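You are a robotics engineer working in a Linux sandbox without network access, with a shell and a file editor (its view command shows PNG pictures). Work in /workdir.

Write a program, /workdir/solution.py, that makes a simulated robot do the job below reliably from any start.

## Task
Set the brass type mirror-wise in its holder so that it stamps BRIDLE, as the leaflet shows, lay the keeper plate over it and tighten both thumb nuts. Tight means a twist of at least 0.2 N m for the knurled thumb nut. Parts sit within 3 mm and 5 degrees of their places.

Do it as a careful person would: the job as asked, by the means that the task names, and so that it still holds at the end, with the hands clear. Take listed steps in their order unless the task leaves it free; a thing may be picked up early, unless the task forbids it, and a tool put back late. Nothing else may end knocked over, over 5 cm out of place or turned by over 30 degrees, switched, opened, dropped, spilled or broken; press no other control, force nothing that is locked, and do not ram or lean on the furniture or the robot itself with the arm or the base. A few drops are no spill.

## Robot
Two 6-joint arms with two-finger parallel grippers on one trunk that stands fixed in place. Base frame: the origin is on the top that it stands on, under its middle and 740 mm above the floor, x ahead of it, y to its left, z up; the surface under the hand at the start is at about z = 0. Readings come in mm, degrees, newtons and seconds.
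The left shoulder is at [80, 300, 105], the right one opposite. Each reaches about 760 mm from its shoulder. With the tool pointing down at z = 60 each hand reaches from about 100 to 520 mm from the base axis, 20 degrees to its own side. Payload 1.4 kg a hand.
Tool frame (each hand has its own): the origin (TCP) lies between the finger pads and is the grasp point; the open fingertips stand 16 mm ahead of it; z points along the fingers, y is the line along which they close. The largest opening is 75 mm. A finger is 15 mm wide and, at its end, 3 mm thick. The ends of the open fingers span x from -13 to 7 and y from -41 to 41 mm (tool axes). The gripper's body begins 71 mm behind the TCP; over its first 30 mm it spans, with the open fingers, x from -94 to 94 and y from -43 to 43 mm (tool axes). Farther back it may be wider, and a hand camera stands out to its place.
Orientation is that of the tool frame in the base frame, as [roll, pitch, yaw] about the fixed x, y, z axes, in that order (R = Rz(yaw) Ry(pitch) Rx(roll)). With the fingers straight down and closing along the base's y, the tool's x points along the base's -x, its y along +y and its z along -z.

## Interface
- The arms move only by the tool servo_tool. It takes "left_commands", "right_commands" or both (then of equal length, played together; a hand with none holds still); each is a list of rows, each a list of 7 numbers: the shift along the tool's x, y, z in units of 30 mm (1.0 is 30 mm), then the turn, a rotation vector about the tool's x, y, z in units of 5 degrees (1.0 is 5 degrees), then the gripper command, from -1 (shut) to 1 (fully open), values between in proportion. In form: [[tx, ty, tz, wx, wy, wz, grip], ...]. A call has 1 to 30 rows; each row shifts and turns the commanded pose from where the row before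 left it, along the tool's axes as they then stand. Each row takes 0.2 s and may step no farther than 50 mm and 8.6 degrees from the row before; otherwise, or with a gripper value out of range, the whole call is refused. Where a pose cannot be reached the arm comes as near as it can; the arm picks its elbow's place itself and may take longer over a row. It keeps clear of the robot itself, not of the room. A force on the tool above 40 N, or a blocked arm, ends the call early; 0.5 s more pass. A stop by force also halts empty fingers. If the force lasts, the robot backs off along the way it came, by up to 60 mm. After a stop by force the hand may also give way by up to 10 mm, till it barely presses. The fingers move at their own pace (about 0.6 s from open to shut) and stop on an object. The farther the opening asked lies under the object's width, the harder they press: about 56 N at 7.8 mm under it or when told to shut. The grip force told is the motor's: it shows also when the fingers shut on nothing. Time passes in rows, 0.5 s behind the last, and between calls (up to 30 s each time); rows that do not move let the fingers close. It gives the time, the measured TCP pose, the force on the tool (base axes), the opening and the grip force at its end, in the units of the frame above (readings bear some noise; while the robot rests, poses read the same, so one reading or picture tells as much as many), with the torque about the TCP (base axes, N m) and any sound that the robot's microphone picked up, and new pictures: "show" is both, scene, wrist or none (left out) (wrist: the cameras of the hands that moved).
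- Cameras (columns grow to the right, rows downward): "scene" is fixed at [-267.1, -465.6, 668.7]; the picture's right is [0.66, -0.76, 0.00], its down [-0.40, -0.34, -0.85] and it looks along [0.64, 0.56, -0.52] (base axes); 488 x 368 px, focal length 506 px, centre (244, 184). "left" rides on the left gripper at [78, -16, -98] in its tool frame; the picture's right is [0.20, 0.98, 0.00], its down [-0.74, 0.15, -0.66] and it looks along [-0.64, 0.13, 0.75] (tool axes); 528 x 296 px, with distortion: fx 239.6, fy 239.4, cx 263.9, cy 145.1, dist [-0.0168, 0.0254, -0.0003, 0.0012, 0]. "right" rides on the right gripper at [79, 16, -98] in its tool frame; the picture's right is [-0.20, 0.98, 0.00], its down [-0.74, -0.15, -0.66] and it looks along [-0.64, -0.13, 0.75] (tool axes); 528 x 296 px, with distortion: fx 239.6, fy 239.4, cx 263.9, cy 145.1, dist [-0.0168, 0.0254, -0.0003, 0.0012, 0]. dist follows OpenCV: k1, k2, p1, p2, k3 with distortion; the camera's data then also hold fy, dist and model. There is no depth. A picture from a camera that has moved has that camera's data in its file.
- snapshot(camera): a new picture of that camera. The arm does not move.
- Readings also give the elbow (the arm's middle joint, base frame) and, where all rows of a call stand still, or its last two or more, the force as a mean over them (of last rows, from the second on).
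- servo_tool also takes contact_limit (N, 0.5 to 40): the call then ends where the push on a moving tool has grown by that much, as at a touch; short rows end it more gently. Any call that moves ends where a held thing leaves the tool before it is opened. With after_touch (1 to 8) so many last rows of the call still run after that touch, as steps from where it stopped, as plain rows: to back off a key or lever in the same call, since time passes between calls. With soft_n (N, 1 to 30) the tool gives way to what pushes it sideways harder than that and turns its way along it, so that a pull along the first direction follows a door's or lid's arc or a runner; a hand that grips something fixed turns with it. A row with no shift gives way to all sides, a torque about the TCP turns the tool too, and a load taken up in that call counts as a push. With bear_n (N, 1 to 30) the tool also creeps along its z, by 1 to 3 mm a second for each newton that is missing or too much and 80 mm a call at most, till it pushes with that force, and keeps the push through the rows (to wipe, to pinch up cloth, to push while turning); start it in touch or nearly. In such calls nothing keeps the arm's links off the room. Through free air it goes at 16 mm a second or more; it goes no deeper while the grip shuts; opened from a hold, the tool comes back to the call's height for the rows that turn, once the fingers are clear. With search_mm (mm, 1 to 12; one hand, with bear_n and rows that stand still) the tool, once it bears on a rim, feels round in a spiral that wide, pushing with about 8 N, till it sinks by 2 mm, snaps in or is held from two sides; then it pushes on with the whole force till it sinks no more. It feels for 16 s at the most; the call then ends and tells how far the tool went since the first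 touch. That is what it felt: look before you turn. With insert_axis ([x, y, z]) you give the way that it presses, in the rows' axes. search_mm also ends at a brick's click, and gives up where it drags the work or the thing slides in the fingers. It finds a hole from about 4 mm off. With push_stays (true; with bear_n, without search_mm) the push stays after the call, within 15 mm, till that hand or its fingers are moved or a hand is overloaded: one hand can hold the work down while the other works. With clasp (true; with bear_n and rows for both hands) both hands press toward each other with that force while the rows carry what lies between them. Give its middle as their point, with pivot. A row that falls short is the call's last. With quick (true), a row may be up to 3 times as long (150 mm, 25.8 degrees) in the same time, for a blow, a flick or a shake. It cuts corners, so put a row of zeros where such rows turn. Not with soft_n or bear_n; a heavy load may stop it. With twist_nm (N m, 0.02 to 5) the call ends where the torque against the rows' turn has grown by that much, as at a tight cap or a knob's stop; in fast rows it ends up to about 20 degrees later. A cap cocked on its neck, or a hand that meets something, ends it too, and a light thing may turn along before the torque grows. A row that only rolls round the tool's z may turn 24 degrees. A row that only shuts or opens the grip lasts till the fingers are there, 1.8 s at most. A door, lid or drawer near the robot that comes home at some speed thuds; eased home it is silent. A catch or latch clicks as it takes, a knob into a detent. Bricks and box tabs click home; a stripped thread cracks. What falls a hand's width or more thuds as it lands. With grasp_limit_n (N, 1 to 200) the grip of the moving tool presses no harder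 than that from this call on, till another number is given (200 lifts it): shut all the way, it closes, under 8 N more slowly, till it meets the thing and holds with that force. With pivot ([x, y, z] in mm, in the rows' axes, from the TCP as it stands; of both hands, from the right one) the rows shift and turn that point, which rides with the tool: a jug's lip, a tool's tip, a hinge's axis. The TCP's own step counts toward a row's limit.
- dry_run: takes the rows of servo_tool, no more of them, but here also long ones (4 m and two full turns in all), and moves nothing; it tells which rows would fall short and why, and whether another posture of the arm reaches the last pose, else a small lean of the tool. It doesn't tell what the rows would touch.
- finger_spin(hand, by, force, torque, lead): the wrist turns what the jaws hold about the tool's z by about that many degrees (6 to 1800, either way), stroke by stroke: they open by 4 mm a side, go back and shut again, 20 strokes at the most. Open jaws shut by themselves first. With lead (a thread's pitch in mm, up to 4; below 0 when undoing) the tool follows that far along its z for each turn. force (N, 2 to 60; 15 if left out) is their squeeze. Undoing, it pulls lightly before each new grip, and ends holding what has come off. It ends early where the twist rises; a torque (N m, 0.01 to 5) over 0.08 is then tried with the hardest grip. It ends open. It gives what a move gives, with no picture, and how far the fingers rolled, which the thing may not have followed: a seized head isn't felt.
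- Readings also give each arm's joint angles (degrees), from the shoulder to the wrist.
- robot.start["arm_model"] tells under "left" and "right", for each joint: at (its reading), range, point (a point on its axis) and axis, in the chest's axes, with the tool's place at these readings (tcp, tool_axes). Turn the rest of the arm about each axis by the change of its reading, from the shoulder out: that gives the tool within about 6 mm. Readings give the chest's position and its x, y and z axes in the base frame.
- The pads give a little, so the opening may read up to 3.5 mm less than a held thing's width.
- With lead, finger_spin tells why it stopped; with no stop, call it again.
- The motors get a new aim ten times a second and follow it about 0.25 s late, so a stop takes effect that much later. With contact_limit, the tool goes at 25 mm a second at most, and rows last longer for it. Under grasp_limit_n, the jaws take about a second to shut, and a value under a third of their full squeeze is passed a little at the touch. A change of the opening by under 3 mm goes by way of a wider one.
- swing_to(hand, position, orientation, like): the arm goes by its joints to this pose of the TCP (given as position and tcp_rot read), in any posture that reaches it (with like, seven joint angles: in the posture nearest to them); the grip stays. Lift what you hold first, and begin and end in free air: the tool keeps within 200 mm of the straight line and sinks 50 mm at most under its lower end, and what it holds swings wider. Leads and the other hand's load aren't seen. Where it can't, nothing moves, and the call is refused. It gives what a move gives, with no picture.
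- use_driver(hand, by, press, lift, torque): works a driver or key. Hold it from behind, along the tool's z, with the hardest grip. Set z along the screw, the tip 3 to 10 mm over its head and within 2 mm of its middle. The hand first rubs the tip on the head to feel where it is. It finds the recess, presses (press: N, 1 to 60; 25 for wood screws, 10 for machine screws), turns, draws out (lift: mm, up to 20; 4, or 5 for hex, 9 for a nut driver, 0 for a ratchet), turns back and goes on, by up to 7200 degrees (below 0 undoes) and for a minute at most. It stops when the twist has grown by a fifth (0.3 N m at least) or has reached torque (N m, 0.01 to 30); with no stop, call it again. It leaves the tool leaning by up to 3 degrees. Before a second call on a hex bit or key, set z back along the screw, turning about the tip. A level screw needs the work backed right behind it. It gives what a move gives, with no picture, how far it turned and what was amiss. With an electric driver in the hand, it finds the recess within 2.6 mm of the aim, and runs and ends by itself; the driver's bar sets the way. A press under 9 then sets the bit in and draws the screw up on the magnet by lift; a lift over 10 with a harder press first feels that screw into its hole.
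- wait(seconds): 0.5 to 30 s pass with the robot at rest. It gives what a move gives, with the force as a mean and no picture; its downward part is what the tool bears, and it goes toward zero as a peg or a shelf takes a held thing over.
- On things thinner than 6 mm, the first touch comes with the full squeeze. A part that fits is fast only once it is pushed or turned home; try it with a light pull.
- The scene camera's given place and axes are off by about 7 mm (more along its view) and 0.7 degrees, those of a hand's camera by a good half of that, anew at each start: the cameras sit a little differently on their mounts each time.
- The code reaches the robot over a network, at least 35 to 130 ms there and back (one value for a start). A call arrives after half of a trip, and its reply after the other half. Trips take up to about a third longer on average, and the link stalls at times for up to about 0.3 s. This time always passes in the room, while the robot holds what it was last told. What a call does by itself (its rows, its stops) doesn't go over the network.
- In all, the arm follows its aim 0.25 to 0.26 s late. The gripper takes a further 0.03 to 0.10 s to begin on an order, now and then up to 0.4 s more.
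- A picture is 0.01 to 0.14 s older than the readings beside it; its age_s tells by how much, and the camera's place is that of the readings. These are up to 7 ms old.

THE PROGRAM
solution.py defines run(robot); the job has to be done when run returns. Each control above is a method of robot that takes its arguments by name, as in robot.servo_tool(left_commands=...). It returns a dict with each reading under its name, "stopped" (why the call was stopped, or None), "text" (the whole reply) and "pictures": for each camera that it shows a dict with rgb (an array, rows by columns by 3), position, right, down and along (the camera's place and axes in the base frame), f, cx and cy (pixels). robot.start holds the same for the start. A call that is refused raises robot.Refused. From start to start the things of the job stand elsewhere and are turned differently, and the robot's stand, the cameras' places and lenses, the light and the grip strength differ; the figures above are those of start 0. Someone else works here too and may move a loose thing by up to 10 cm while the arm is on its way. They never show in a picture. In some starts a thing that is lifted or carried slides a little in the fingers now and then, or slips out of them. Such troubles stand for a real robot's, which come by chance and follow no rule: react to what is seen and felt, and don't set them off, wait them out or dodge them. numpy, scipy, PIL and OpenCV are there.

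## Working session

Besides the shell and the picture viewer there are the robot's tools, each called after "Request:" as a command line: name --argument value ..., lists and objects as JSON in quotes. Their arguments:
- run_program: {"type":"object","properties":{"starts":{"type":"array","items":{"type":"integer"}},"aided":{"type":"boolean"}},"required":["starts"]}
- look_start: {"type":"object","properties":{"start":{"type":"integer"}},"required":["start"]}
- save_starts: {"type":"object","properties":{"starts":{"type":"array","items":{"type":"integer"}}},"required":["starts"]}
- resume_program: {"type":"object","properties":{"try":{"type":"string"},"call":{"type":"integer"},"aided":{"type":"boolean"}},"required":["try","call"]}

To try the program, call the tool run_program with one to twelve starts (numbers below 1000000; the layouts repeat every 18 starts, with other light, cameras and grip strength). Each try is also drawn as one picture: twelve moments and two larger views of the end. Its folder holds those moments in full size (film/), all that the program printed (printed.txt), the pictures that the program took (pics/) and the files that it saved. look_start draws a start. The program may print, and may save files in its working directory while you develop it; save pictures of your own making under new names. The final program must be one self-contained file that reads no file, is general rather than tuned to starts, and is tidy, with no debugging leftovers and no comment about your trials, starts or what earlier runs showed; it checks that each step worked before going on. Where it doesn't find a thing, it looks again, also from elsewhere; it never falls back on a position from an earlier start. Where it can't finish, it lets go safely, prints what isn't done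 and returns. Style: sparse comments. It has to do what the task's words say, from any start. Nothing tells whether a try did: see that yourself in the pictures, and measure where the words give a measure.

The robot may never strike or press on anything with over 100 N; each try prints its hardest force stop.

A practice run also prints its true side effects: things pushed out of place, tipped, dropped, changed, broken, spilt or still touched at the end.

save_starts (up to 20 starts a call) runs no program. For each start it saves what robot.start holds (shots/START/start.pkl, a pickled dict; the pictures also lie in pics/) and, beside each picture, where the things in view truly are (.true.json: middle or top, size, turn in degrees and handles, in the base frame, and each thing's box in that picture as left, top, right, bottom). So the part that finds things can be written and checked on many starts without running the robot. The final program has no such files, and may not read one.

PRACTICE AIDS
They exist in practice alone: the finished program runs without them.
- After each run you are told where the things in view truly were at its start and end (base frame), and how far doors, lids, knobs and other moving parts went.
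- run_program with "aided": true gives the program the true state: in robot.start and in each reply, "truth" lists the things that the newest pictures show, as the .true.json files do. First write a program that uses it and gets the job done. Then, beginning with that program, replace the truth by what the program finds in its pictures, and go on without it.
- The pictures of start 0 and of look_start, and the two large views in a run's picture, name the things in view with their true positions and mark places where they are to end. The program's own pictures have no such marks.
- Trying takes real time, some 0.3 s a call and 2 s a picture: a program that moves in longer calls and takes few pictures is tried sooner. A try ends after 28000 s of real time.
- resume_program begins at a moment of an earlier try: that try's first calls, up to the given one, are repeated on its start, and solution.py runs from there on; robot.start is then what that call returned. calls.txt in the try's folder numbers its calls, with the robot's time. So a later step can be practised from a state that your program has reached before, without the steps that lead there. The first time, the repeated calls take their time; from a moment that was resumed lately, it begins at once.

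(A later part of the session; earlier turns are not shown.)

```bash
cd /workdir; wc -l src/* dev/*.py; cat src/a_geom.py src/b_shapes.py
```

```text
   199 src/a_geom.py
   195 src/b_shapes.py
   310 src/c_vision.py
   389 src/d_world.py
   273 src/e_arm.py
   304 src/f_job.py
   268 src/g_steps.py
    72 dev/base.py
     6 dev/build.py
     6 dev/ed.py
   115 dev/fit0.py
    40 dev/kin0.py
    43 dev/lib.py
    13 dev/mont.py
     8 dev/mp.py
    23 dev/rp.py
    70 dev/st.py
     5 dev/st2.py
    14 dev/t1.py
    13 dev/t10.py
    30 dev/t11.py
    11 dev/t12.py
    13 dev/t13.py
     6 dev/t14.py
    11 dev/t15.py
     7 dev/t16.py
    14 dev/t17.py
    21 dev/t18.py
    16 dev/t19.py
    50 dev/t2.py
    25 dev/t20.py
    10 dev/t21.py
    11 dev/t22.py
     6 dev/t23.py
    19 dev/t3.py
    25 dev/t4.py
    18 dev/t5.py
    50 dev/t6.py
    10 dev/t7.py
    17 dev/t8.py
    23 dev/t9.py
    32 dev/vis0.py
   122 dev/wrap.py
    16 dev/x1.py
    23 dev/x2.py
    23 dev/x3.py
     9 dev/x4.py
    27 dev/x5.py
    22 dev/x6.py
    64 dev/x7.py
    23 dev/x8.py
  3120 total
"""Sets the brass type mirror-wise in its holder, lays the keeper plate over it and tightens both thumb nuts.

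The hand cameras fit models of the parts to their pictures. One Kalman filter keeps the parts' poses together with
each arm's kinematic errors, so the arms calibrate themselves as they work. Lengths are in mm, angles in degrees.
"""
import copy
import functools
import itertools

import cv2
import numpy as np
from scipy.spatial.transform import Rotation

WORD = 'BRIDLE'


class Setback(Exception):
    """A step did not work; the job takes stock and goes on."""


# ---------------------------------------------------------------- geometry

norm = np.linalg.norm
UP, DOWN = np.array([0, 0, 1.]), np.diag([-1., 1., -1.])


def rot(axis, angle):
    c, s = np.cos(np.radians(angle)), np.sin(np.radians(angle))
    i, j = {'x': (1, 2), 'y': (2, 0), 'z': (0, 1)}[axis]
    R = np.eye(3)
    R[i, i], R[i, j], R[j, i], R[j, j] = c, -s, s, c
    return R


def pose(p=(0, 0, 0), R=np.eye(3)):
    T = np.eye(4)
    T[:3, :3], T[:3, 3] = R, p
    return T


def inv(T):
    return pose(-T[:3, :3].T @ T[:3, 3], T[:3, :3].T)


def carry(T, points):
    return np.asarray(points, float) @ T[:3, :3].T + T[:3, 3]


def turn(vector):
    return cv2.Rodrigues(np.radians(np.asarray(vector, float)))[0]


def turn_of(T):
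    return np.degrees(Rotation.from_matrix(T[:3, :3]).as_rotvec())


def twist(d):
    return pose(d[:3], turn(d[3:]))


def twist_of(T):
    return np.r_[T[:3, 3], turn_of(T)]


def adjoint(T):
    R, A = T[:3, :3], np.zeros((6, 6))
    A[:3, :3], A[3:, 3:], A[:3, 3:] = R, R, np.radians(np.cross(T[:3, 3], R.T).T)
    return A


def shifted(T, by):
    return pose(T[:3, 3] + by, T[:3, :3])


def raised(T, dz):
    return shifted(T, (0, 0, dz))


def swung(T, R, centre):
    return pose(centre + R @ (T[:3, 3] - centre), R @ T[:3, :3])


def heading(T):
    return np.degrees(np.arctan2(T[1, 0], T[0, 0]))


def tilt(T):
    return np.degrees(np.arccos(np.clip(T[2, 2], -1, 1)))


def flat(x, y, z, yaw):
    return pose((x, y, z), rot('z', yaw))


def wrap(angle):
    return (angle + 180) % 360 - 180


def grid(*axes):
    return np.stack(np.meshgrid(*axes, indexing='ij'), -1).reshape(-1, len(axes)).astype(float)


def attitudes(steepest, spins, step=22.5):
    """Rotations spread evenly over all tilts up to the steepest."""
    return [rot('z', way) @ rot('y', angle) @ rot('z', spin) for angle in np.arange(0, steepest + 1, step) for spin in spins
            for way in np.linspace(0, 360, max(1, round(360 * np.sin(np.radians(angle)) / step)), endpoint=False)]


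def segment_distance(points, a, b):
    along = np.clip((points - a) @ (b - a) / norm(b - a) ** 2, 0, 1)
    return norm(points - a - np.outer(along, b - a), axis=1)


# ---------------------------------------------------------------- arm kinematics

Q_MIN = np.array([-148., -88, 2, -88, 2, -118])
Q_MAX = np.array([173., 118, 175, 88, 178, 118])
Q_HOME = np.array([0., 26, 75, 80, 90, 0])
Q_PARK = np.array([-25., -8, 102, 78, 90, 0])
SHOULDER, UPPER_ARM, FOREARM, WRIST = 20., 264., np.array([245., 0, 60]), np.array([0, 0, -74.])
TOOL_OFFSET = np.array([44., 0, 166.3])


def arm_base(side):
    return np.array([60., 300 * side, 105])


def links(q, side):
    """Elbow point, wrist frame and tool frame; side is 1 for the left arm and -1 for the right."""
    plane = rot('z', -side * q[0])
    elbow = arm_base(side) + plane @ ((SHOULDER, 0, 0) + rot('y', q[1])[:, 2] * UPPER_ARM)
    pitch = plane @ rot('y', q[1] + q[2] + q[3] - 180)
    wrist = elbow + plane @ rot('y', q[1] + q[2] - 90) @ FOREARM + pitch @ WRIST
    R = pitch @ rot('x', side * (q[4] - 90)) @ rot('z', side * q[5]) @ DOWN
    return elbow, pose(wrist, pitch), pose(wrist + R @ TOOL_OFFSET, R)


def forward(q, side):
    return links(q, side)[2]


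def inverse(T, side):
    wrist = T[:3, 3] - T[:3, :3] @ TOOL_OFFSET - arm_base(side)
    azimuth = np.degrees(np.arctan2(wrist[1], wrist[0]))
    M = rot('z', -azimuth) @ T[:3, :3] @ DOWN
    pitch, roll, spin = np.degrees([np.arctan2(M[0, 2], M[2, 2]), np.arcsin(np.clip(-M[1, 2], -1, 1)),
                                    np.arctan2(M[1, 0], M[1, 1])])
    tip = np.array([np.hypot(*wrist[:2]) - SHOULDER, 0, wrist[2]]) - rot('y', pitch) @ WRIST
    fore = norm(FOREARM)
    cosine = (tip @ tip - UPPER_ARM ** 2 - fore ** 2) / (2 * UPPER_ARM * fore)
    if abs(cosine) > 1:
        return None
    bend = np.arccos(cosine)
    q2 = np.degrees(np.arctan2(tip[0], tip[2]) - np.arctan2(fore * np.sin(bend), UPPER_ARM + fore * cosine))
    q3 = np.degrees(bend + np.arctan2(FOREARM[2], FOREARM[0]))
    return np.array([-side * azimuth, q2, q3, pitch + 180 - q2 - q3, 90 + side * roll, side * spin])


def in_range(q, margin):
    return q is not None and (q > Q_MIN + margin).all() and (q < Q_MAX - margin).all() and q[2] > 26 + margin


ARM_DOUBT = np.r_[1, 1, 1, 3, 3, 3, 5, 5, 5, .5, .5, 1, 1, .7, .7, 3, 3, 5, .35, .35, .35, .6, .6, .6, .2, .2, .2]
MOUNT, PLAY = slice(15, 21), slice(21, 27)


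class Calibration:
    """An arm's errors: joint offsets, shift and tilt of its base, sag, the camera's mount, and local play."""

    def __init__(self, side, drawn_mount, errors):
        self.side, self.drawn_mount, self.errors = side, drawn_mount, errors
        home, moved = (forward(Q_HOME + dq, side)[:3, 3] for dq in (0, errors[:6]))
        self.base = swung(pose(errors[6:9] + home - moved), turn((*errors[9:11], 0)), home)
        self.mount, self.play = drawn_mount @ twist(errors[MOUNT]), twist(errors[PLAY])

    def changed(self, by):
        return Calibration(self.side, self.drawn_mount, self.errors + by)

    def offsets(self, q):
        upper, fore, pitch, roll = np.sin(np.radians([q[1], q[1] + q[2] - 14, q[1:4].sum() - 180, q[4] - 90]))
        return self.errors[:6] + np.r_[0, self.errors[11:15] * (upper + fore / 2 - .9, fore - 1, pitch, roll), 0]

    def tool(self, q):
        return self.base @ forward(q + self.offsets(q), self.side) @ self.play

    def camera(self, q):
        return self.tool(q) @ self.mount

    def joints(self, T, margin=3.0):
        """The joint readings that put the true tool at T, or None."""
        true = inverse(inv(self.base) @ T @ inv(self.play), self.side)
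        if not in_range(true, margin - 2):
            return None
        q = true - self.offsets(true - self.errors[:6])
        return q if in_range(q, margin) else None

    def camera_slopes(self, q):
        back = inv(self.camera(q))
        return np.array([twist_of(back @ self.changed(.01 * d).camera(q)) / .01 for d in np.eye(len(self.errors))]).T
# ---------------------------------------------------------------- shapes of the parts

BOARD, BOARD_CENTRE, BOARD_SIZE = 9.0, np.array([0, 35]), np.array([400, 280])
POCKET_FLOOR, POCKET_RIM, PLATE_SEAT, STUD_TOP, TYPE_TOP = 10.0, 19.2, 19.8, 37.0, 44.0
PLATE_REST, PLATE_THICK, STUD_SPACING = 9.5, 8.0, 100.0
NUT_START, NUT_SEAT, PITCH = 34.0, 28.0, 1.0
LEAFLET_LEAN = 62


def line(a, b, step=2.0, trim=1.0):
    """Edge samples: rows of point and direction."""
    a, b = np.array(a, float), np.array(b, float)
    length = norm(b - a)
    n = max(1, round((length - 2 * trim) / step))
    along = trim + (np.arange(n) + .5) / n * (length - 2 * trim)
    return np.c_[a + np.outer(along / length, b - a), np.tile((b - a) / length, (n, 1))]


def frame(x, y, z, step=2.0, trim=1.0):
    corners = [(x, y, z), (-x, y, z), (-x, -y, z), (x, -y, z)]
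    return [line(corners[i - 1], corners[i], step, trim) for i in range(4)]


def posts(x, y, z0, z1, step=2.0):
    return [line((a * x, b * y, z0), (a * x, b * y, z1), step) for a in (1, -1) for b in (1, -1)]


def ring(x, z, radius, n):
    t = np.arange(n) * 2 * np.pi / n
    return np.c_[x + radius * np.cos(t), radius * np.sin(t), np.full(n, z), -np.sin(t), np.cos(t), np.zeros(n)]


def box(x, y, z0, z1, at=0.0):
    return (at - x, -y, z0), (at + x, y, z1)


def walls(outer, inner, z0, z1):
    (X, Y), (x, y) = outer, inner
    return [((x, -Y, z0), (X, Y, z1)), ((-X, -Y, z0), (-x, Y, z1)),
            ((-X, y, z0), (X, Y, z1)), ((-X, -Y, z0), (X, -y, z1))]


class Shape:
    """Edges to look for and boxes that fill the part; cylinders are (x, radius, bottom, top, with rims)."""

    def __init__(self, edges, boxes, cylinders=(), step=10):
        self.edges, self.boxes, self.cylinders = np.vstack([np.zeros((0, 6)), *edges]), np.array(boxes, float), cylinders
        self.lo, self.hi = self.boxes[:, 0].min(0), self.boxes[:, 1].max(0)
        self.centre = (self.lo + self.hi) / 2
        self.points = np.vstack([grid(*[np.linspace(a, b, 2 + int((b - a) // step)) for a, b in zip(*corners)])
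                                 for corners in self.boxes])

    def outline(self, eye):
        rows = [self.edges]
        for x, radius, z0, z1, rims in self.cylinders:
            away = eye[:2] - (x, 0)
            spread = np.arccos(min(1, radius / (norm(away) + 1e-6)))
            for t in np.arctan2(away[1], away[0]) + np.array([spread, -spread]):
                foot = (x + radius * np.cos(t), radius * np.sin(t))
                rows.append(line((*foot, z0), (*foot, z1)))
            if rims:
                near, far = (z0, z1) if eye[2] > z1 else (z1, z0)
                rim = ring(x, far, radius, 44)
                rim[((rim[:, :2] - (x, 0)) * (eye[:2] - rim[:, :2])).sum(1) > 0, 2] = near
                rows.append(rim)
        rows = np.vstack(rows)
        return rows[~self.hides(rows[:, :3], eye, -0.45)]

    def hides(self, points, eye, grow):
        ray = eye - points
        ray[np.abs(ray) < 1e-6] = 1e-6
        a = (self.boxes[:, None, 0] - grow - points) / ray
        b = (self.boxes[:, None, 1] + grow - points) / ray
        enter, leave = np.minimum(a, b).max(2), np.maximum(a, b).min(2)
        return ((leave > np.maximum(enter, 0)) & (enter < 1)).any(0)

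    def distance(self, points):
        out = np.maximum(self.boxes[:, None, 0] - points, points - self.boxes[:, None, 1])
        return (norm(np.maximum(out, 0), axis=2) + np.minimum(out.max(2), 0)).min(0)


def bow(x, top, bottom, width):
    """A bowl that leaves the stem at top and comes back to it at bottom."""
    t = np.linspace(0, np.pi, 13)
    arc = np.c_[x - width * np.sin(t), (top + bottom) / 2 + (top - bottom) / 2 * np.cos(t)]
    return [(5.8, top), *arc, (5.8, bottom)]


STEM = [(5.8, -7.2), (5.8, 7.2)]
STROKES = {
    'B': [STEM, bow(.5, 7.2, .4, 4.9), bow(-.5, .4, -7.2, 5.1)],
    'R': [STEM, bow(0, 7.2, -.5, 5), [(-.6, -1.2), (-5.5, -7)]],
    'I': [[(0, -7.2), (0, 7.2)], [(-2.9, 7.2), (2.9, 7.2)], [(-2.9, -7.2), (2.9, -7.2)]],
    'D': [STEM, bow(1, 7.2, -7.2, 6.7)],
    'L': [STEM, [(5.8, -7.2), (-5.7, -7.2)]],
    'E': [STEM, [(5.8, 7.2), (-5.7, 7.2)], [(5.8, 0), (-2.8, 0)], [(5.8, -7.2), (-5.7, -7.2)]],
    'H': [STEM, [(-5.8, -7.2), (-5.8, 7.2)], [(-5.8, 0), (5.8, 0)]],
    'P': [STEM, bow(-.5, 7.2, -1.2, 5.2)],
    'T': [[(0, -7.2), (0, 7.2)], [(-5.8, 7.2), (5.8, 7.2)]],
}
FACE_HEIGHT, FACE_PITCH = 33.7, 0.65
FACE_X, FACE_Y = np.arange(-13, 14) * FACE_PITCH, np.arange(-14, 15) * FACE_PITCH


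def draw_letter(strokes):
    """The mirrored letter at 10 pixels a millimetre, centred on pixel 110."""
    image = np.zeros((221, 221), np.uint8)
    for stroke in strokes:
        for a, b in zip(np.array(stroke[:-1], float), np.array(stroke[1:], float)):
            d = (b - a) / norm(b - a) * 1.4
            n, cap = np.array([-d[1], d[0]]), d if norm(b - a) > 3 else d / 3
            corners = np.array([a - cap + n, b + cap + n, b + cap - n, a - cap - n])
            cv2.fillConvexPoly(image, np.round(corners * 10 + 110).astype(np.int32), 1)
    return image


def letter_edges(image):
    rows = []
    for contour in cv2.findContours(image, cv2.RETR_LIST, cv2.CHAIN_APPROX_NONE)[0]:
        p = (contour[:, 0] - 110) / 10
        d = np.roll(p, -6, 0) - np.roll(p, 6, 0)
        keep = np.flatnonzero(norm(d, axis=1) > 1.15)[::20]
        rows += [(*p[i], FACE_HEIGHT, *(d[i] / norm(d[i])), 0) for i in keep]
    return np.array(rows)


def letter_template(image):
    soft = cv2.GaussianBlur(image.astype(np.float32), (0, 0), 6)
    return soft[np.ix_(np.round(FACE_Y * 10 + 110).astype(int), np.round(FACE_X * 10 + 110).astype(int))]


def block_shape(extra=()):
    x, y, shoulder, neck, face = 9.8, 15.8, 9.7, 10.8, 31.5
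    edges = frame(x, y, 0) + frame(x, neck, face) + posts(x, neck, shoulder, face) + posts(x, y, 0, shoulder)
    for s in (1, -1):
        edges += [line((-x, s * y, shoulder), (x, s * y, shoulder))]
        edges += [line((a, s * neck, shoulder), (a, s * y, shoulder)) for a in (x, -x)]
    return Shape(edges + list(extra), [box(10, 16, 0, 9.8), box(10, 11, 0, 31.6), box(7, 8, 0, 33.8)], step=12)


LETTERS = {name: draw_letter(strokes) for name, strokes in STROKES.items()}
TEMPLATES = {name: letter_template(image) for name, image in LETTERS.items()}
BLOCKS = {name: block_shape([letter_edges(image)]) for name, image in LETTERS.items()}
PLAIN_BLOCK = block_shape()
HOLDER = Shape(frame(118, 28.9, POCKET_RIM, 3) + frame(118, 28.9, 0, 4) + posts(118, 28.9, 0, POCKET_RIM)
               + frame(61.5, 16.75, POCKET_RIM, 3) + frame(61.5, 16.75, POCKET_FLOOR, 4),
               [box(118, 29, 0, POCKET_FLOOR)] + walls((118, 29), (61.5, 16.75), 0, POCKET_RIM)
               + [box(2.1, 2.1, 0, STUD_TOP, x) for x in (STUD_SPACING, -STUD_SPACING)],
               [(x, 2.8, POCKET_RIM + 1, STUD_TOP - 2, False) for x in (STUD_SPACING, -STUD_SPACING)], step=30)
PLATE = Shape(frame(115.75, 22.6, 7.9, 3, 6) + frame(115.75, 22.6, 0, 3, 6) + frame(62.3, 12.7, 7.9, 3)
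              + frame(62.3, 12.7, 0, 3) + [ring(x, 7.9, 4.3, 14) for x in (STUD_SPACING, -STUD_SPACING)],
              walls((116, 22.9), (62.3, 12.6), 0, PLATE_THICK), step=20)
RESTS = Shape([edge + (x, 0, 0, 0, 0, 0) for x in (80, -80) for z in (0, 9.8) for edge in frame(6, 30, z, 3)],
              [box(6, 30, 0, 9.8, x) for x in (80, -80)], step=20)
NUT = Shape([ring(0, 11.5, 3.1, 10)], [box(12.3, 4, 0, 11.6), box(4, 12.3, 0, 11.6), box(9.1, 9.1, 0, 11.6)],
            [(0, 13, 0, 11.5, True)], step=30)
LEAFLET = Shape([line((-210, 2, 0), (210, 2, 0), 6)] + [line((x, 2, 0), (x, 200, 0), 6) for x in (210, -210)],
                [((-210, 0, -130), (210, 297, 0))], step=500)
POLE = Shape([], [box(50, 50, 0, 100), box(30, 30, 0, 600)], step=500)
PLINTH = Shape([], [box(40, 100, -105, -35)], step=500)
UNKNOWN = Shape([], [box(20, 20, 0, 44)])

# The hand in the tool frame. A finger's section at each z: its back edge in x and its thickness.
FINGERTIP = 16.0
FINGER = [(FINGERTIP, -7, 2.6), (8, -14, 4.1), (0, -21, 5.5), (-11, -30, 7.5), (-26, -43, 14), (-42, -62, 20.6),
          (-53, -94, 26), (-66, -94, 26)]


def finger_points(opening, side, sections):
    return np.array([(x, side * (opening / 2 + y), z) for z, back, thick in sections
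                     for x in np.linspace(back, 7, 2 + int((7 - back) // (6 if z > -20 else 20))) for y in (0, thick)])


@functools.lru_cache(None)
def hand_points(opening):
    z, back, thick = np.array(FINGER[::-1]).T
    sections = [(h, np.interp(h, z, back), np.interp(h, z, thick)) for h in (*range(16, -21, -4), -30, -42, -53)]
    return np.vstack([finger_points(opening, side, sections) for side in (1, -1)])


def arm_balls(q, side):
    """Balls (centre, radius) round the forearm, the wrist, the hand's body and its camera."""
    elbow, wrist, T = links(q, side)
    hand = [(-44, 0, -130), *grid((-64, -20), (-30, 30), (-85,)), (80, -16 * side, -98), (30, 0, -115)]
    return np.c_[np.r_[np.linspace(elbow, carry(wrist, -WRIST), 5)[:-1] + (0, 0, 20),
                       carry(wrist, [(0, 0, 0), (45, 0, 0), (35, 0, 45), -WRIST]), carry(T, hand)],
                 (55,) * 4 + (44,) * 4 + (42, 33, 33, 33, 33, 28, 25)]


def finger_shape(opening):
    rows = np.vstack([line((7, 2.63, 16), (7, 7.48, -10.8), 2.5), line((7, 7.48, -10.8), (7, 20.57, -42), 2.5, 3),
                      line((7, 0, 16), (-6.8, 0, 16)), line((-6.8, 0, 16), (-53.2, 2.5, -38), 4, 3),
                      line((7, 0, 16), (7, 2.63, 16), .8, .5)])
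    rows[:, 1] += opening / 2
    return Shape([rows, rows * (1, -1, 1, 1, -1, 1)], [box(.1, .1, 0, .1)])
```

```bash
cd /workdir; cat src/c_vision.py
```

```text
# ---------------------------------------------------------------- pictures

class Lens:
    def __init__(self, picture):
        self.size = np.array(picture['rgb'].shape[1::-1])
        self.f = np.array([picture['f'], picture.get('fy', picture['f'])])
        self.centre = np.array([picture['cx'], picture['cy']]) - .5
        self.dist = np.array(picture.get('dist', np.zeros(5)), float)

    def project(self, points):
        z = np.maximum(points[..., 2], 1)
        x, y = points[..., 0] / z, points[..., 1] / z
        r = np.minimum(x * x + y * y, 2)
        k1, k2, p1, p2, k3 = self.dist
        gain = 1 + r * (k1 + r * (k2 + r * k3))
        u = x * gain + 2 * p1 * x * y + p2 * (r + 2 * x * x)
        v = y * gain + 2 * p2 * x * y + p1 * (r + 2 * y * y)
        return np.clip(np.stack([u, v], -1) * self.f + self.centre, -5000, 5000)

    def ray(self, uv):
        K = np.array([[self.f[0], 0, self.centre[0]], [0, self.f[1], self.centre[1]], [0, 0, 1]])
        return np.r_[cv2.undistortPoints(np.array(uv, float).reshape(1, 1, 2), K, self.dist).ravel(), 1]

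    def blank(self):
        return np.zeros(self.size[::-1], np.uint8)

    def fill(self, mask, points):
        hull = cv2.convexHull(np.round(self.project(points)).astype(np.int32))
        return cv2.fillConvexPoly(mask, hull, 1)

    def silhouette(self, shape, M):
        mask = self.blank()
        for lo, hi in shape.boxes:
            points = carry(M, grid(*np.linspace(lo, hi, 2 + int(max(hi - lo) // 30)).T))
            points = points[points[:, 2] > .4 * norm(points, axis=1)]
            if len(points):
                self.fill(mask, points)
        return mask

    def hand_mask(self, mount, opening, margin):
        mask, to_camera = self.blank(), inv(mount)
        for side, sections in itertools.product((1, -1), (FINGER[:4], FINGER[3:])):
            self.fill(mask, carry(to_camera, finger_points(opening, side, sections)))
        self.fill(mask, carry(to_camera, grid((-94, 8), (-45, 45), (-69, -85))))
        self.fill(mask, carry(to_camera, grid((-94, -50), (-55, 55), (-62, -85))))
        return grown(mask, margin)

    def sees(self, points, mask, border=2):
        uv = self.project(points)
        inside = (points[..., 2] > 30) & (uv > border).all(-1) & (uv < self.size - 1 - border).all(-1)
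        i = np.clip(np.round(uv), 0, self.size - 1).astype(int)
        return inside & (mask[i[..., 1], i[..., 0]] == 0)


def grown(mask, pixels):
    return cv2.dilate(mask, cv2.getStructuringElement(cv2.MORPH_ELLIPSE, (2 * pixels + 1,) * 2))


def sample(image, uv):
    uv = uv.astype(np.float32)
    return cv2.remap(image, uv[..., 0], uv[..., 1], cv2.INTER_LINEAR, borderMode=cv2.BORDER_REPLICATE)


class View(Lens):
    """One picture, with its pixels sorted by colour against that of the board's wood."""

    def __init__(self, picture):
        super().__init__(picture)
        rgb = picture['rgb'].astype(np.float32)
        self.image = np.sqrt(rgb / 255 + .01)
        self.light = rgb[..., :2].mean(2)
        red, green, blue = np.moveaxis(cv2.GaussianBlur(rgb, (0, 0), .8) + 8, 2, 0)
        warmth, yellow = np.log(red / blue), np.log(green / blue)
        wood = (warmth > .3) & (warmth < 1) & (yellow > .6 * warmth)
        if wood.sum() < 2000:
            wood = green >= np.median(green)
        wood &= green >= np.percentile(green[wood], 50)
        warmth, yellow = warmth - np.median(warmth[wood]), yellow - np.median(yellow[wood])
        self.shade = green / np.median(green[wood])
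        self.grey = warmth < -.2
        self.brass = (yellow > .27) & (warmth > .3) | (self.shade > 1.4) & (yellow > -.05)
        self.wood = (np.abs(warmth - .03) < .2) & (yellow > -.12) & (self.shade > .45)
        self.mask = self.blank()
        self.tensors = {}

    def tensor(self, blur):
        if blur not in self.tensors:
            soft = cv2.GaussianBlur(self.image, (0, 0), .6)
            gx, gy = cv2.Sobel(soft, -1, 1, 0) / 8, cv2.Sobel(soft, -1, 0, 1) / 8
            t = np.dstack([(gx * gx).sum(2), (gx * gy).sum(2), (gy * gy).sum(2)])
            t /= (t[..., :1] + t[..., 2:] + .025 ** 2)
            self.tensors[blur] = cv2.GaussianBlur(t, (0, 0), blur)
        return self.tensors[blur]

    def agreement(self, uv, normal, blur):
        """How well the picture's edges run with each set of samples."""
        t, (nx, ny) = sample(self.tensor(blur), uv), normal.T
        return ((t[..., 0] - t[..., 2]) * (nx * nx - ny * ny) + 4 * t[..., 1] * nx * ny).mean(1)

    def edge_offsets(self, uv, normal, reach):
        """Distance along each normal to the likeliest edge, and how clear that edge is."""
        s = np.arange(-reach - 1, reach + 1.01, .25)
        tangent = normal[:, ::-1] * (1, -1)
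        across = uv[:, None] + s[:, None] * normal[:, None]
        profile = sum(sample(self.image, across + k * tangent[:, None]) for k in (-1, 0, 1)) / 3
        slope, s = norm(profile[:, 6:] - profile[:, :-6], axis=2), s[4:-4]
        peak = (slope[:, 1:-1] >= slope[:, :-2]) & (slope[:, 1:-1] > slope[:, 2:])
        score = peak * np.minimum(slope[:, 1:-1], .25) * np.exp(-.5 * (s / (.6 * reach)) ** 2)
        best, rows = score.argmax(1), np.arange(len(uv))
        a, b, c = (slope[rows, best + k] for k in range(3))
        fraction = np.clip(.5 * (a - c) / np.minimum(a - 2 * b + c, -1e-9), -1, 1)
        return s[best] + .25 * fraction, np.clip((b - .03) / .1, 0, 1) * (score.max(1) > 0)

    def face(self, M, xs=FACE_X, ys=FACE_Y):
        """A block's lettered face seen square on, and which of it is in sight."""
        x, y = np.meshgrid(xs, ys)
        points = carry(M, np.dstack([x, y, np.full_like(x, FACE_HEIGHT)]))
        return sample(self.light, self.project(points)), self.sees(points, self.mask)


class Fit:
    """Fits a shape's edges to a picture. M takes the shape to the camera; cov is M's prior, in the shape's frame."""

    def __init__(self, view, shape, M, cov, blockers=()):
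        self.view, self.shape, self.prior, self.blockers = view, shape, M, blockers
        self.cov = cov + 1e-6 * np.eye(6)
        self.M, self.support, self.count = M, 0.0, 0

    def edges(self, M):
        """Visible samples: pixel, normal, and pixel motion for each freedom of the pose."""
        rows = self.shape.outline(inv(M)[:3, 3])
        points = carry(M, rows[:, :3])
        keep = self.view.sees(points, self.view.mask)
        for shape, N in self.blockers:
            if keep.any():
                back = inv(N)
                keep[keep] = ~shape.hides(carry(back, points[keep]), back[:3, 3], .8)
        rows, points = rows[keep], points[keep]
        uv = self.view.project(points)
        tangent = self.view.project(points + .5 * rows[:, 3:] @ M[:3, :3].T) - uv
        length = norm(tangent, axis=1)
        normal = tangent[:, ::-1] * (-1, 1) / (length[:, None] + 1e-9)
        slope = np.zeros((len(uv), 2, 3))
        slope[:, 0, 0] = slope[:, 1, 1] = 1
        slope[:, :, 2] = -points[:, :2] / points[:, 2:]
        slope = slope * (self.view.f[0] / points[:, 2])[:, None, None] @ M[:3, :3]
        motion = np.concatenate([slope, np.radians(np.cross(rows[:, None, :3], slope))], 2)
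        keep = length * points[:, 2] / self.view.f[0] > .12
        return uv[keep], normal[keep], motion[keep]

    def search(self, M, cov, seed):
        """Cross-entropy search for the pose whose edges best match the picture's."""
        rng = np.random.default_rng(seed)
        for _ in range(7):
            uv, normal, motion = self.edges(M)
            if len(uv) < 12:
                break
            some = rng.permutation(len(uv))[:160]
            uv, normal, motion = uv[some], normal[some], motion[some]
            draws = rng.standard_normal((1200, 6)) @ np.linalg.cholesky(cov + 1e-6 * np.eye(6)).T
            moved = np.einsum('nij,hj->hni', motion, draws)
            spread = (moved * normal).sum(2).std()
            if spread < 1.0:
                break
            score = self.view.agreement(uv + moved, normal, 3.0 if spread > 7 else 1.6 if spread > 3 else .8)
            best = draws[np.argsort(-score)[:14]]
            mean = np.average(best, 0, 1 / np.arange(1, 15))
            M, cov = M @ twist(mean), .7 * np.cov((best - mean).T) + .06 * cov
        return M

    def refine(self, M, reaches=(4, 3, 2, 2, 1.5, 1.5)):
        stiffness = np.linalg.inv(self.cov)
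        self.support = self.count = 0
        for reach in reaches:
            uv, normal, motion = self.edges(M)
            if len(uv) < 12:
                self.support = self.count = 0
                return self
            offset, clear = self.view.edge_offsets(uv, normal, reach)
            J, away, step = np.einsum('ni,nij->nj', normal, motion), twist_of(inv(self.prior) @ M), np.zeros(6)
            for _ in range(3):
                weight = clear / (1 + ((offset - J @ step) / (reach / 3)) ** 2)
                step = np.linalg.solve(J.T @ (J * weight[:, None]) + stiffness,
                                       J.T @ (weight * offset) - stiffness @ away)
            M, miss = M @ twist(step), offset - J @ step
            self.M, self.count = M, len(uv)
            self.support = np.mean(np.minimum(1, 2 * clear) * np.exp(-(miss / .9) ** 2))
            Q, self.A = np.linalg.qr(J * np.sqrt(weight)[:, None])
            self.b = Q.T @ (np.sqrt(weight) * miss)
        away = twist_of(inv(self.prior) @ M)
        self.surprise = away @ stiffness @ away
        return self

    def best(self, tries=2):
        """Refines from the prior and, unless that fits well, from searches round it; keeps the best outcome."""
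        outcomes = []
        for seed in range(tries + 1):
            start = self.search(self.prior, self.cov, seed) if seed else self.prior
            if (seed == 0 or start is not self.prior) and self.refine(start).count:
                outcomes.append((self.support - .003 * min(self.surprise, 30), dict(vars(self))))
                if self.support > .85:
                    break
        if outcomes:
            vars(self).update(max(outcomes, key=lambda outcome: outcome[0])[1])
        return self


class Stereo(Fit):
    """Fits a shape to two pictures at once, stacked into one. Poses are in the base frame."""

    def __init__(self, views, cameras, shape, blockers, doubt):
        stack = copy.copy(views[0])
        stack.image, stack.tensors = np.vstack([view.image for view in views]), {}
        super().__init__(stack, shape, np.eye(4), np.diag(np.square(doubt)))
        self.eyes = [(back, Fit(view, shape, back, self.cov, [(other, back @ where) for other, where in blockers]))
                     for view, back in zip(views, map(inv, cameras))]

    def edges(self, M):
        upper, lower = (eye.edges(back @ M) for back, eye in self.eyes)
        lower[0][:, 1] += self.view.size[1]
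        return [np.concatenate(both) for both in zip(upper, lower)]

    def scan(self, centres, R):
        """The best of these centres for one attitude: (score, pose)."""
        middle, score = centres.mean(0), 0
        for back, eye in self.eyes:
            M, project = back @ pose(middle - R @ self.shape.centre, R), eye.view.project
            rows = self.shape.outline(inv(M)[:3, 3])
            rows = rows[::1 + len(rows) // 70]
            points = carry(M, rows[:, :3])
            tangent = project(points + rows[:, 3:] @ M[:3, :3].T) - project(points)
            normal = tangent[:, ::-1] * (-1, 1) / (norm(tangent, axis=1)[:, None] + 1e-9)
            score = score + eye.view.agreement(project(points + (centres - middle)[:, None] @ back[:3, :3].T), normal, 1.6)
        return score.max(), pose(centres[score.argmax()] - R @ self.shape.centre, R)

    def candidates(self, centres, turns):
        for _, self.prior in sorted((self.scan(centres, R) for R in turns), key=lambda option: -option[0])[:16]:
            if self.best(1).count > 60:
                yield self.support, self.M


def read_letter(view, M):
    """Match of each letter with a block's face, upright and upside down; empty if too little of it is in sight."""
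    face, seen = view.face(M)
    if seen.mean() < .55 or inv(M)[2, 3] - FACE_HEIGHT < .5 * norm(M[:3, 3]):
        return {}
    face = face[seen] - face[seen].mean()
    scores = {}
    for name, template in TEMPLATES.items():
        for spin, t in ((0, template), (180, template[::-1, ::-1])):
            t = t[seen] - t[seen].mean()
            scores[name, spin] = face @ t / (norm(face) * norm(t) + 1e-6)
    return scores


def find_letter(view, M, span=20, yaws=range(0, 360, 10)):
    """Searches the plane round an upright block's pose for lettered faces: (score, letter, pose), best first."""
    half = round(span / FACE_PITCH)
    xs, ys = np.arange(-13 - half, 14 + half) * FACE_PITCH, np.arange(-14 - half, 15 + half) * FACE_PITCH
    best = {}
    for yaw in yaws:
        N = M @ pose(R=rot('z', yaw))
        face, seen = view.face(N, xs, ys)
        shape = TEMPLATES['B'].shape
        whole = cv2.matchTemplate(seen.astype(np.float32), np.ones(shape, np.float32), cv2.TM_CCORR) > .93 * np.prod(shape)
        for name, template in TEMPLATES.items():
            match = cv2.matchTemplate(face, template, cv2.TM_CCOEFF_NORMED) * whole
            _, score, _, (i, j) = cv2.minMaxLoc(match)
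            if score > best.get(name, (0,))[0]:
                best[name] = score, name, N @ pose(((i - half) * FACE_PITCH, (j - half) * FACE_PITCH, 0))
    return sorted(best.values(), key=lambda found: -found[0])


def brass_match(view, M, brass):
    """How well a block's brass sides cover the brass that is seen about it."""
    body, face = view.silhouette(PLAIN_BLOCK, M), view.blank()
    if inv(M)[2, 3] > FACE_HEIGHT:
        view.fill(face, carry(M, grid((-10, 10), (-11, 11), (32,))))
    near = grown(body, 6) > (face | view.mask)
    return (near & brass & (body > 0)).sum() / max(1, (near & (brass | (body > 0))).sum())


def find_slab(view, camera, mask, height, inside, outside, yaws, cell=2.5):
    """Searches a level plane for grey patches inside and none outside, each (x0, x1, y0, y1): (score, pose)."""
    xs, ys = np.arange(60, 720, cell), np.arange(-420, 640, cell)
    x, y = np.meshgrid(xs, ys)
    points = carry(inv(camera), np.dstack([x, y, np.full_like(x, height)]))
    seen = view.sees(points, mask) & (points[..., 2] < 520)
    vote = (2 * sample(view.grey.astype(np.float32), view.project(points)) - 1) * seen
    half = int(np.abs(outside).max() * 1.1 / cell)
    offsets = np.dstack(np.meshgrid(*[np.arange(-half, half + 1) * cell] * 2))
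    best = 0.0, None
    for yaw in yaws:
        u, v = np.moveaxis(offsets @ rot('z', yaw)[:2, :2], 2, 0)
        kernel = np.zeros(u.shape, np.float32)
        for sign, patches in ((1, inside), (-1, outside)):
            for x0, x1, y0, y1 in patches:
                patch = (u >= x0) & (u <= x1) & (v >= y0) & (v <= y1)
                kernel += sign * patch / (2 * patch.sum() * len(patches))
        _, score, _, (i, j) = cv2.minMaxLoc(cv2.filter2D(vote.astype(np.float32), -1, kernel, borderType=cv2.BORDER_CONSTANT))
        if score > best[0]:
            best = score, flat(xs[i], ys[j], height, yaw)
    return best


def blobs(mask, least):
    n, labels, stats, centres = cv2.connectedComponentsWithStats(mask.astype(np.uint8))
    found = [(labels == i, stats[i, cv2.CC_STAT_AREA], centres[i]) for i in range(1, n)
             if stats[i, cv2.CC_STAT_AREA] >= least]
    return sorted(found, key=lambda blob: -blob[1])
```

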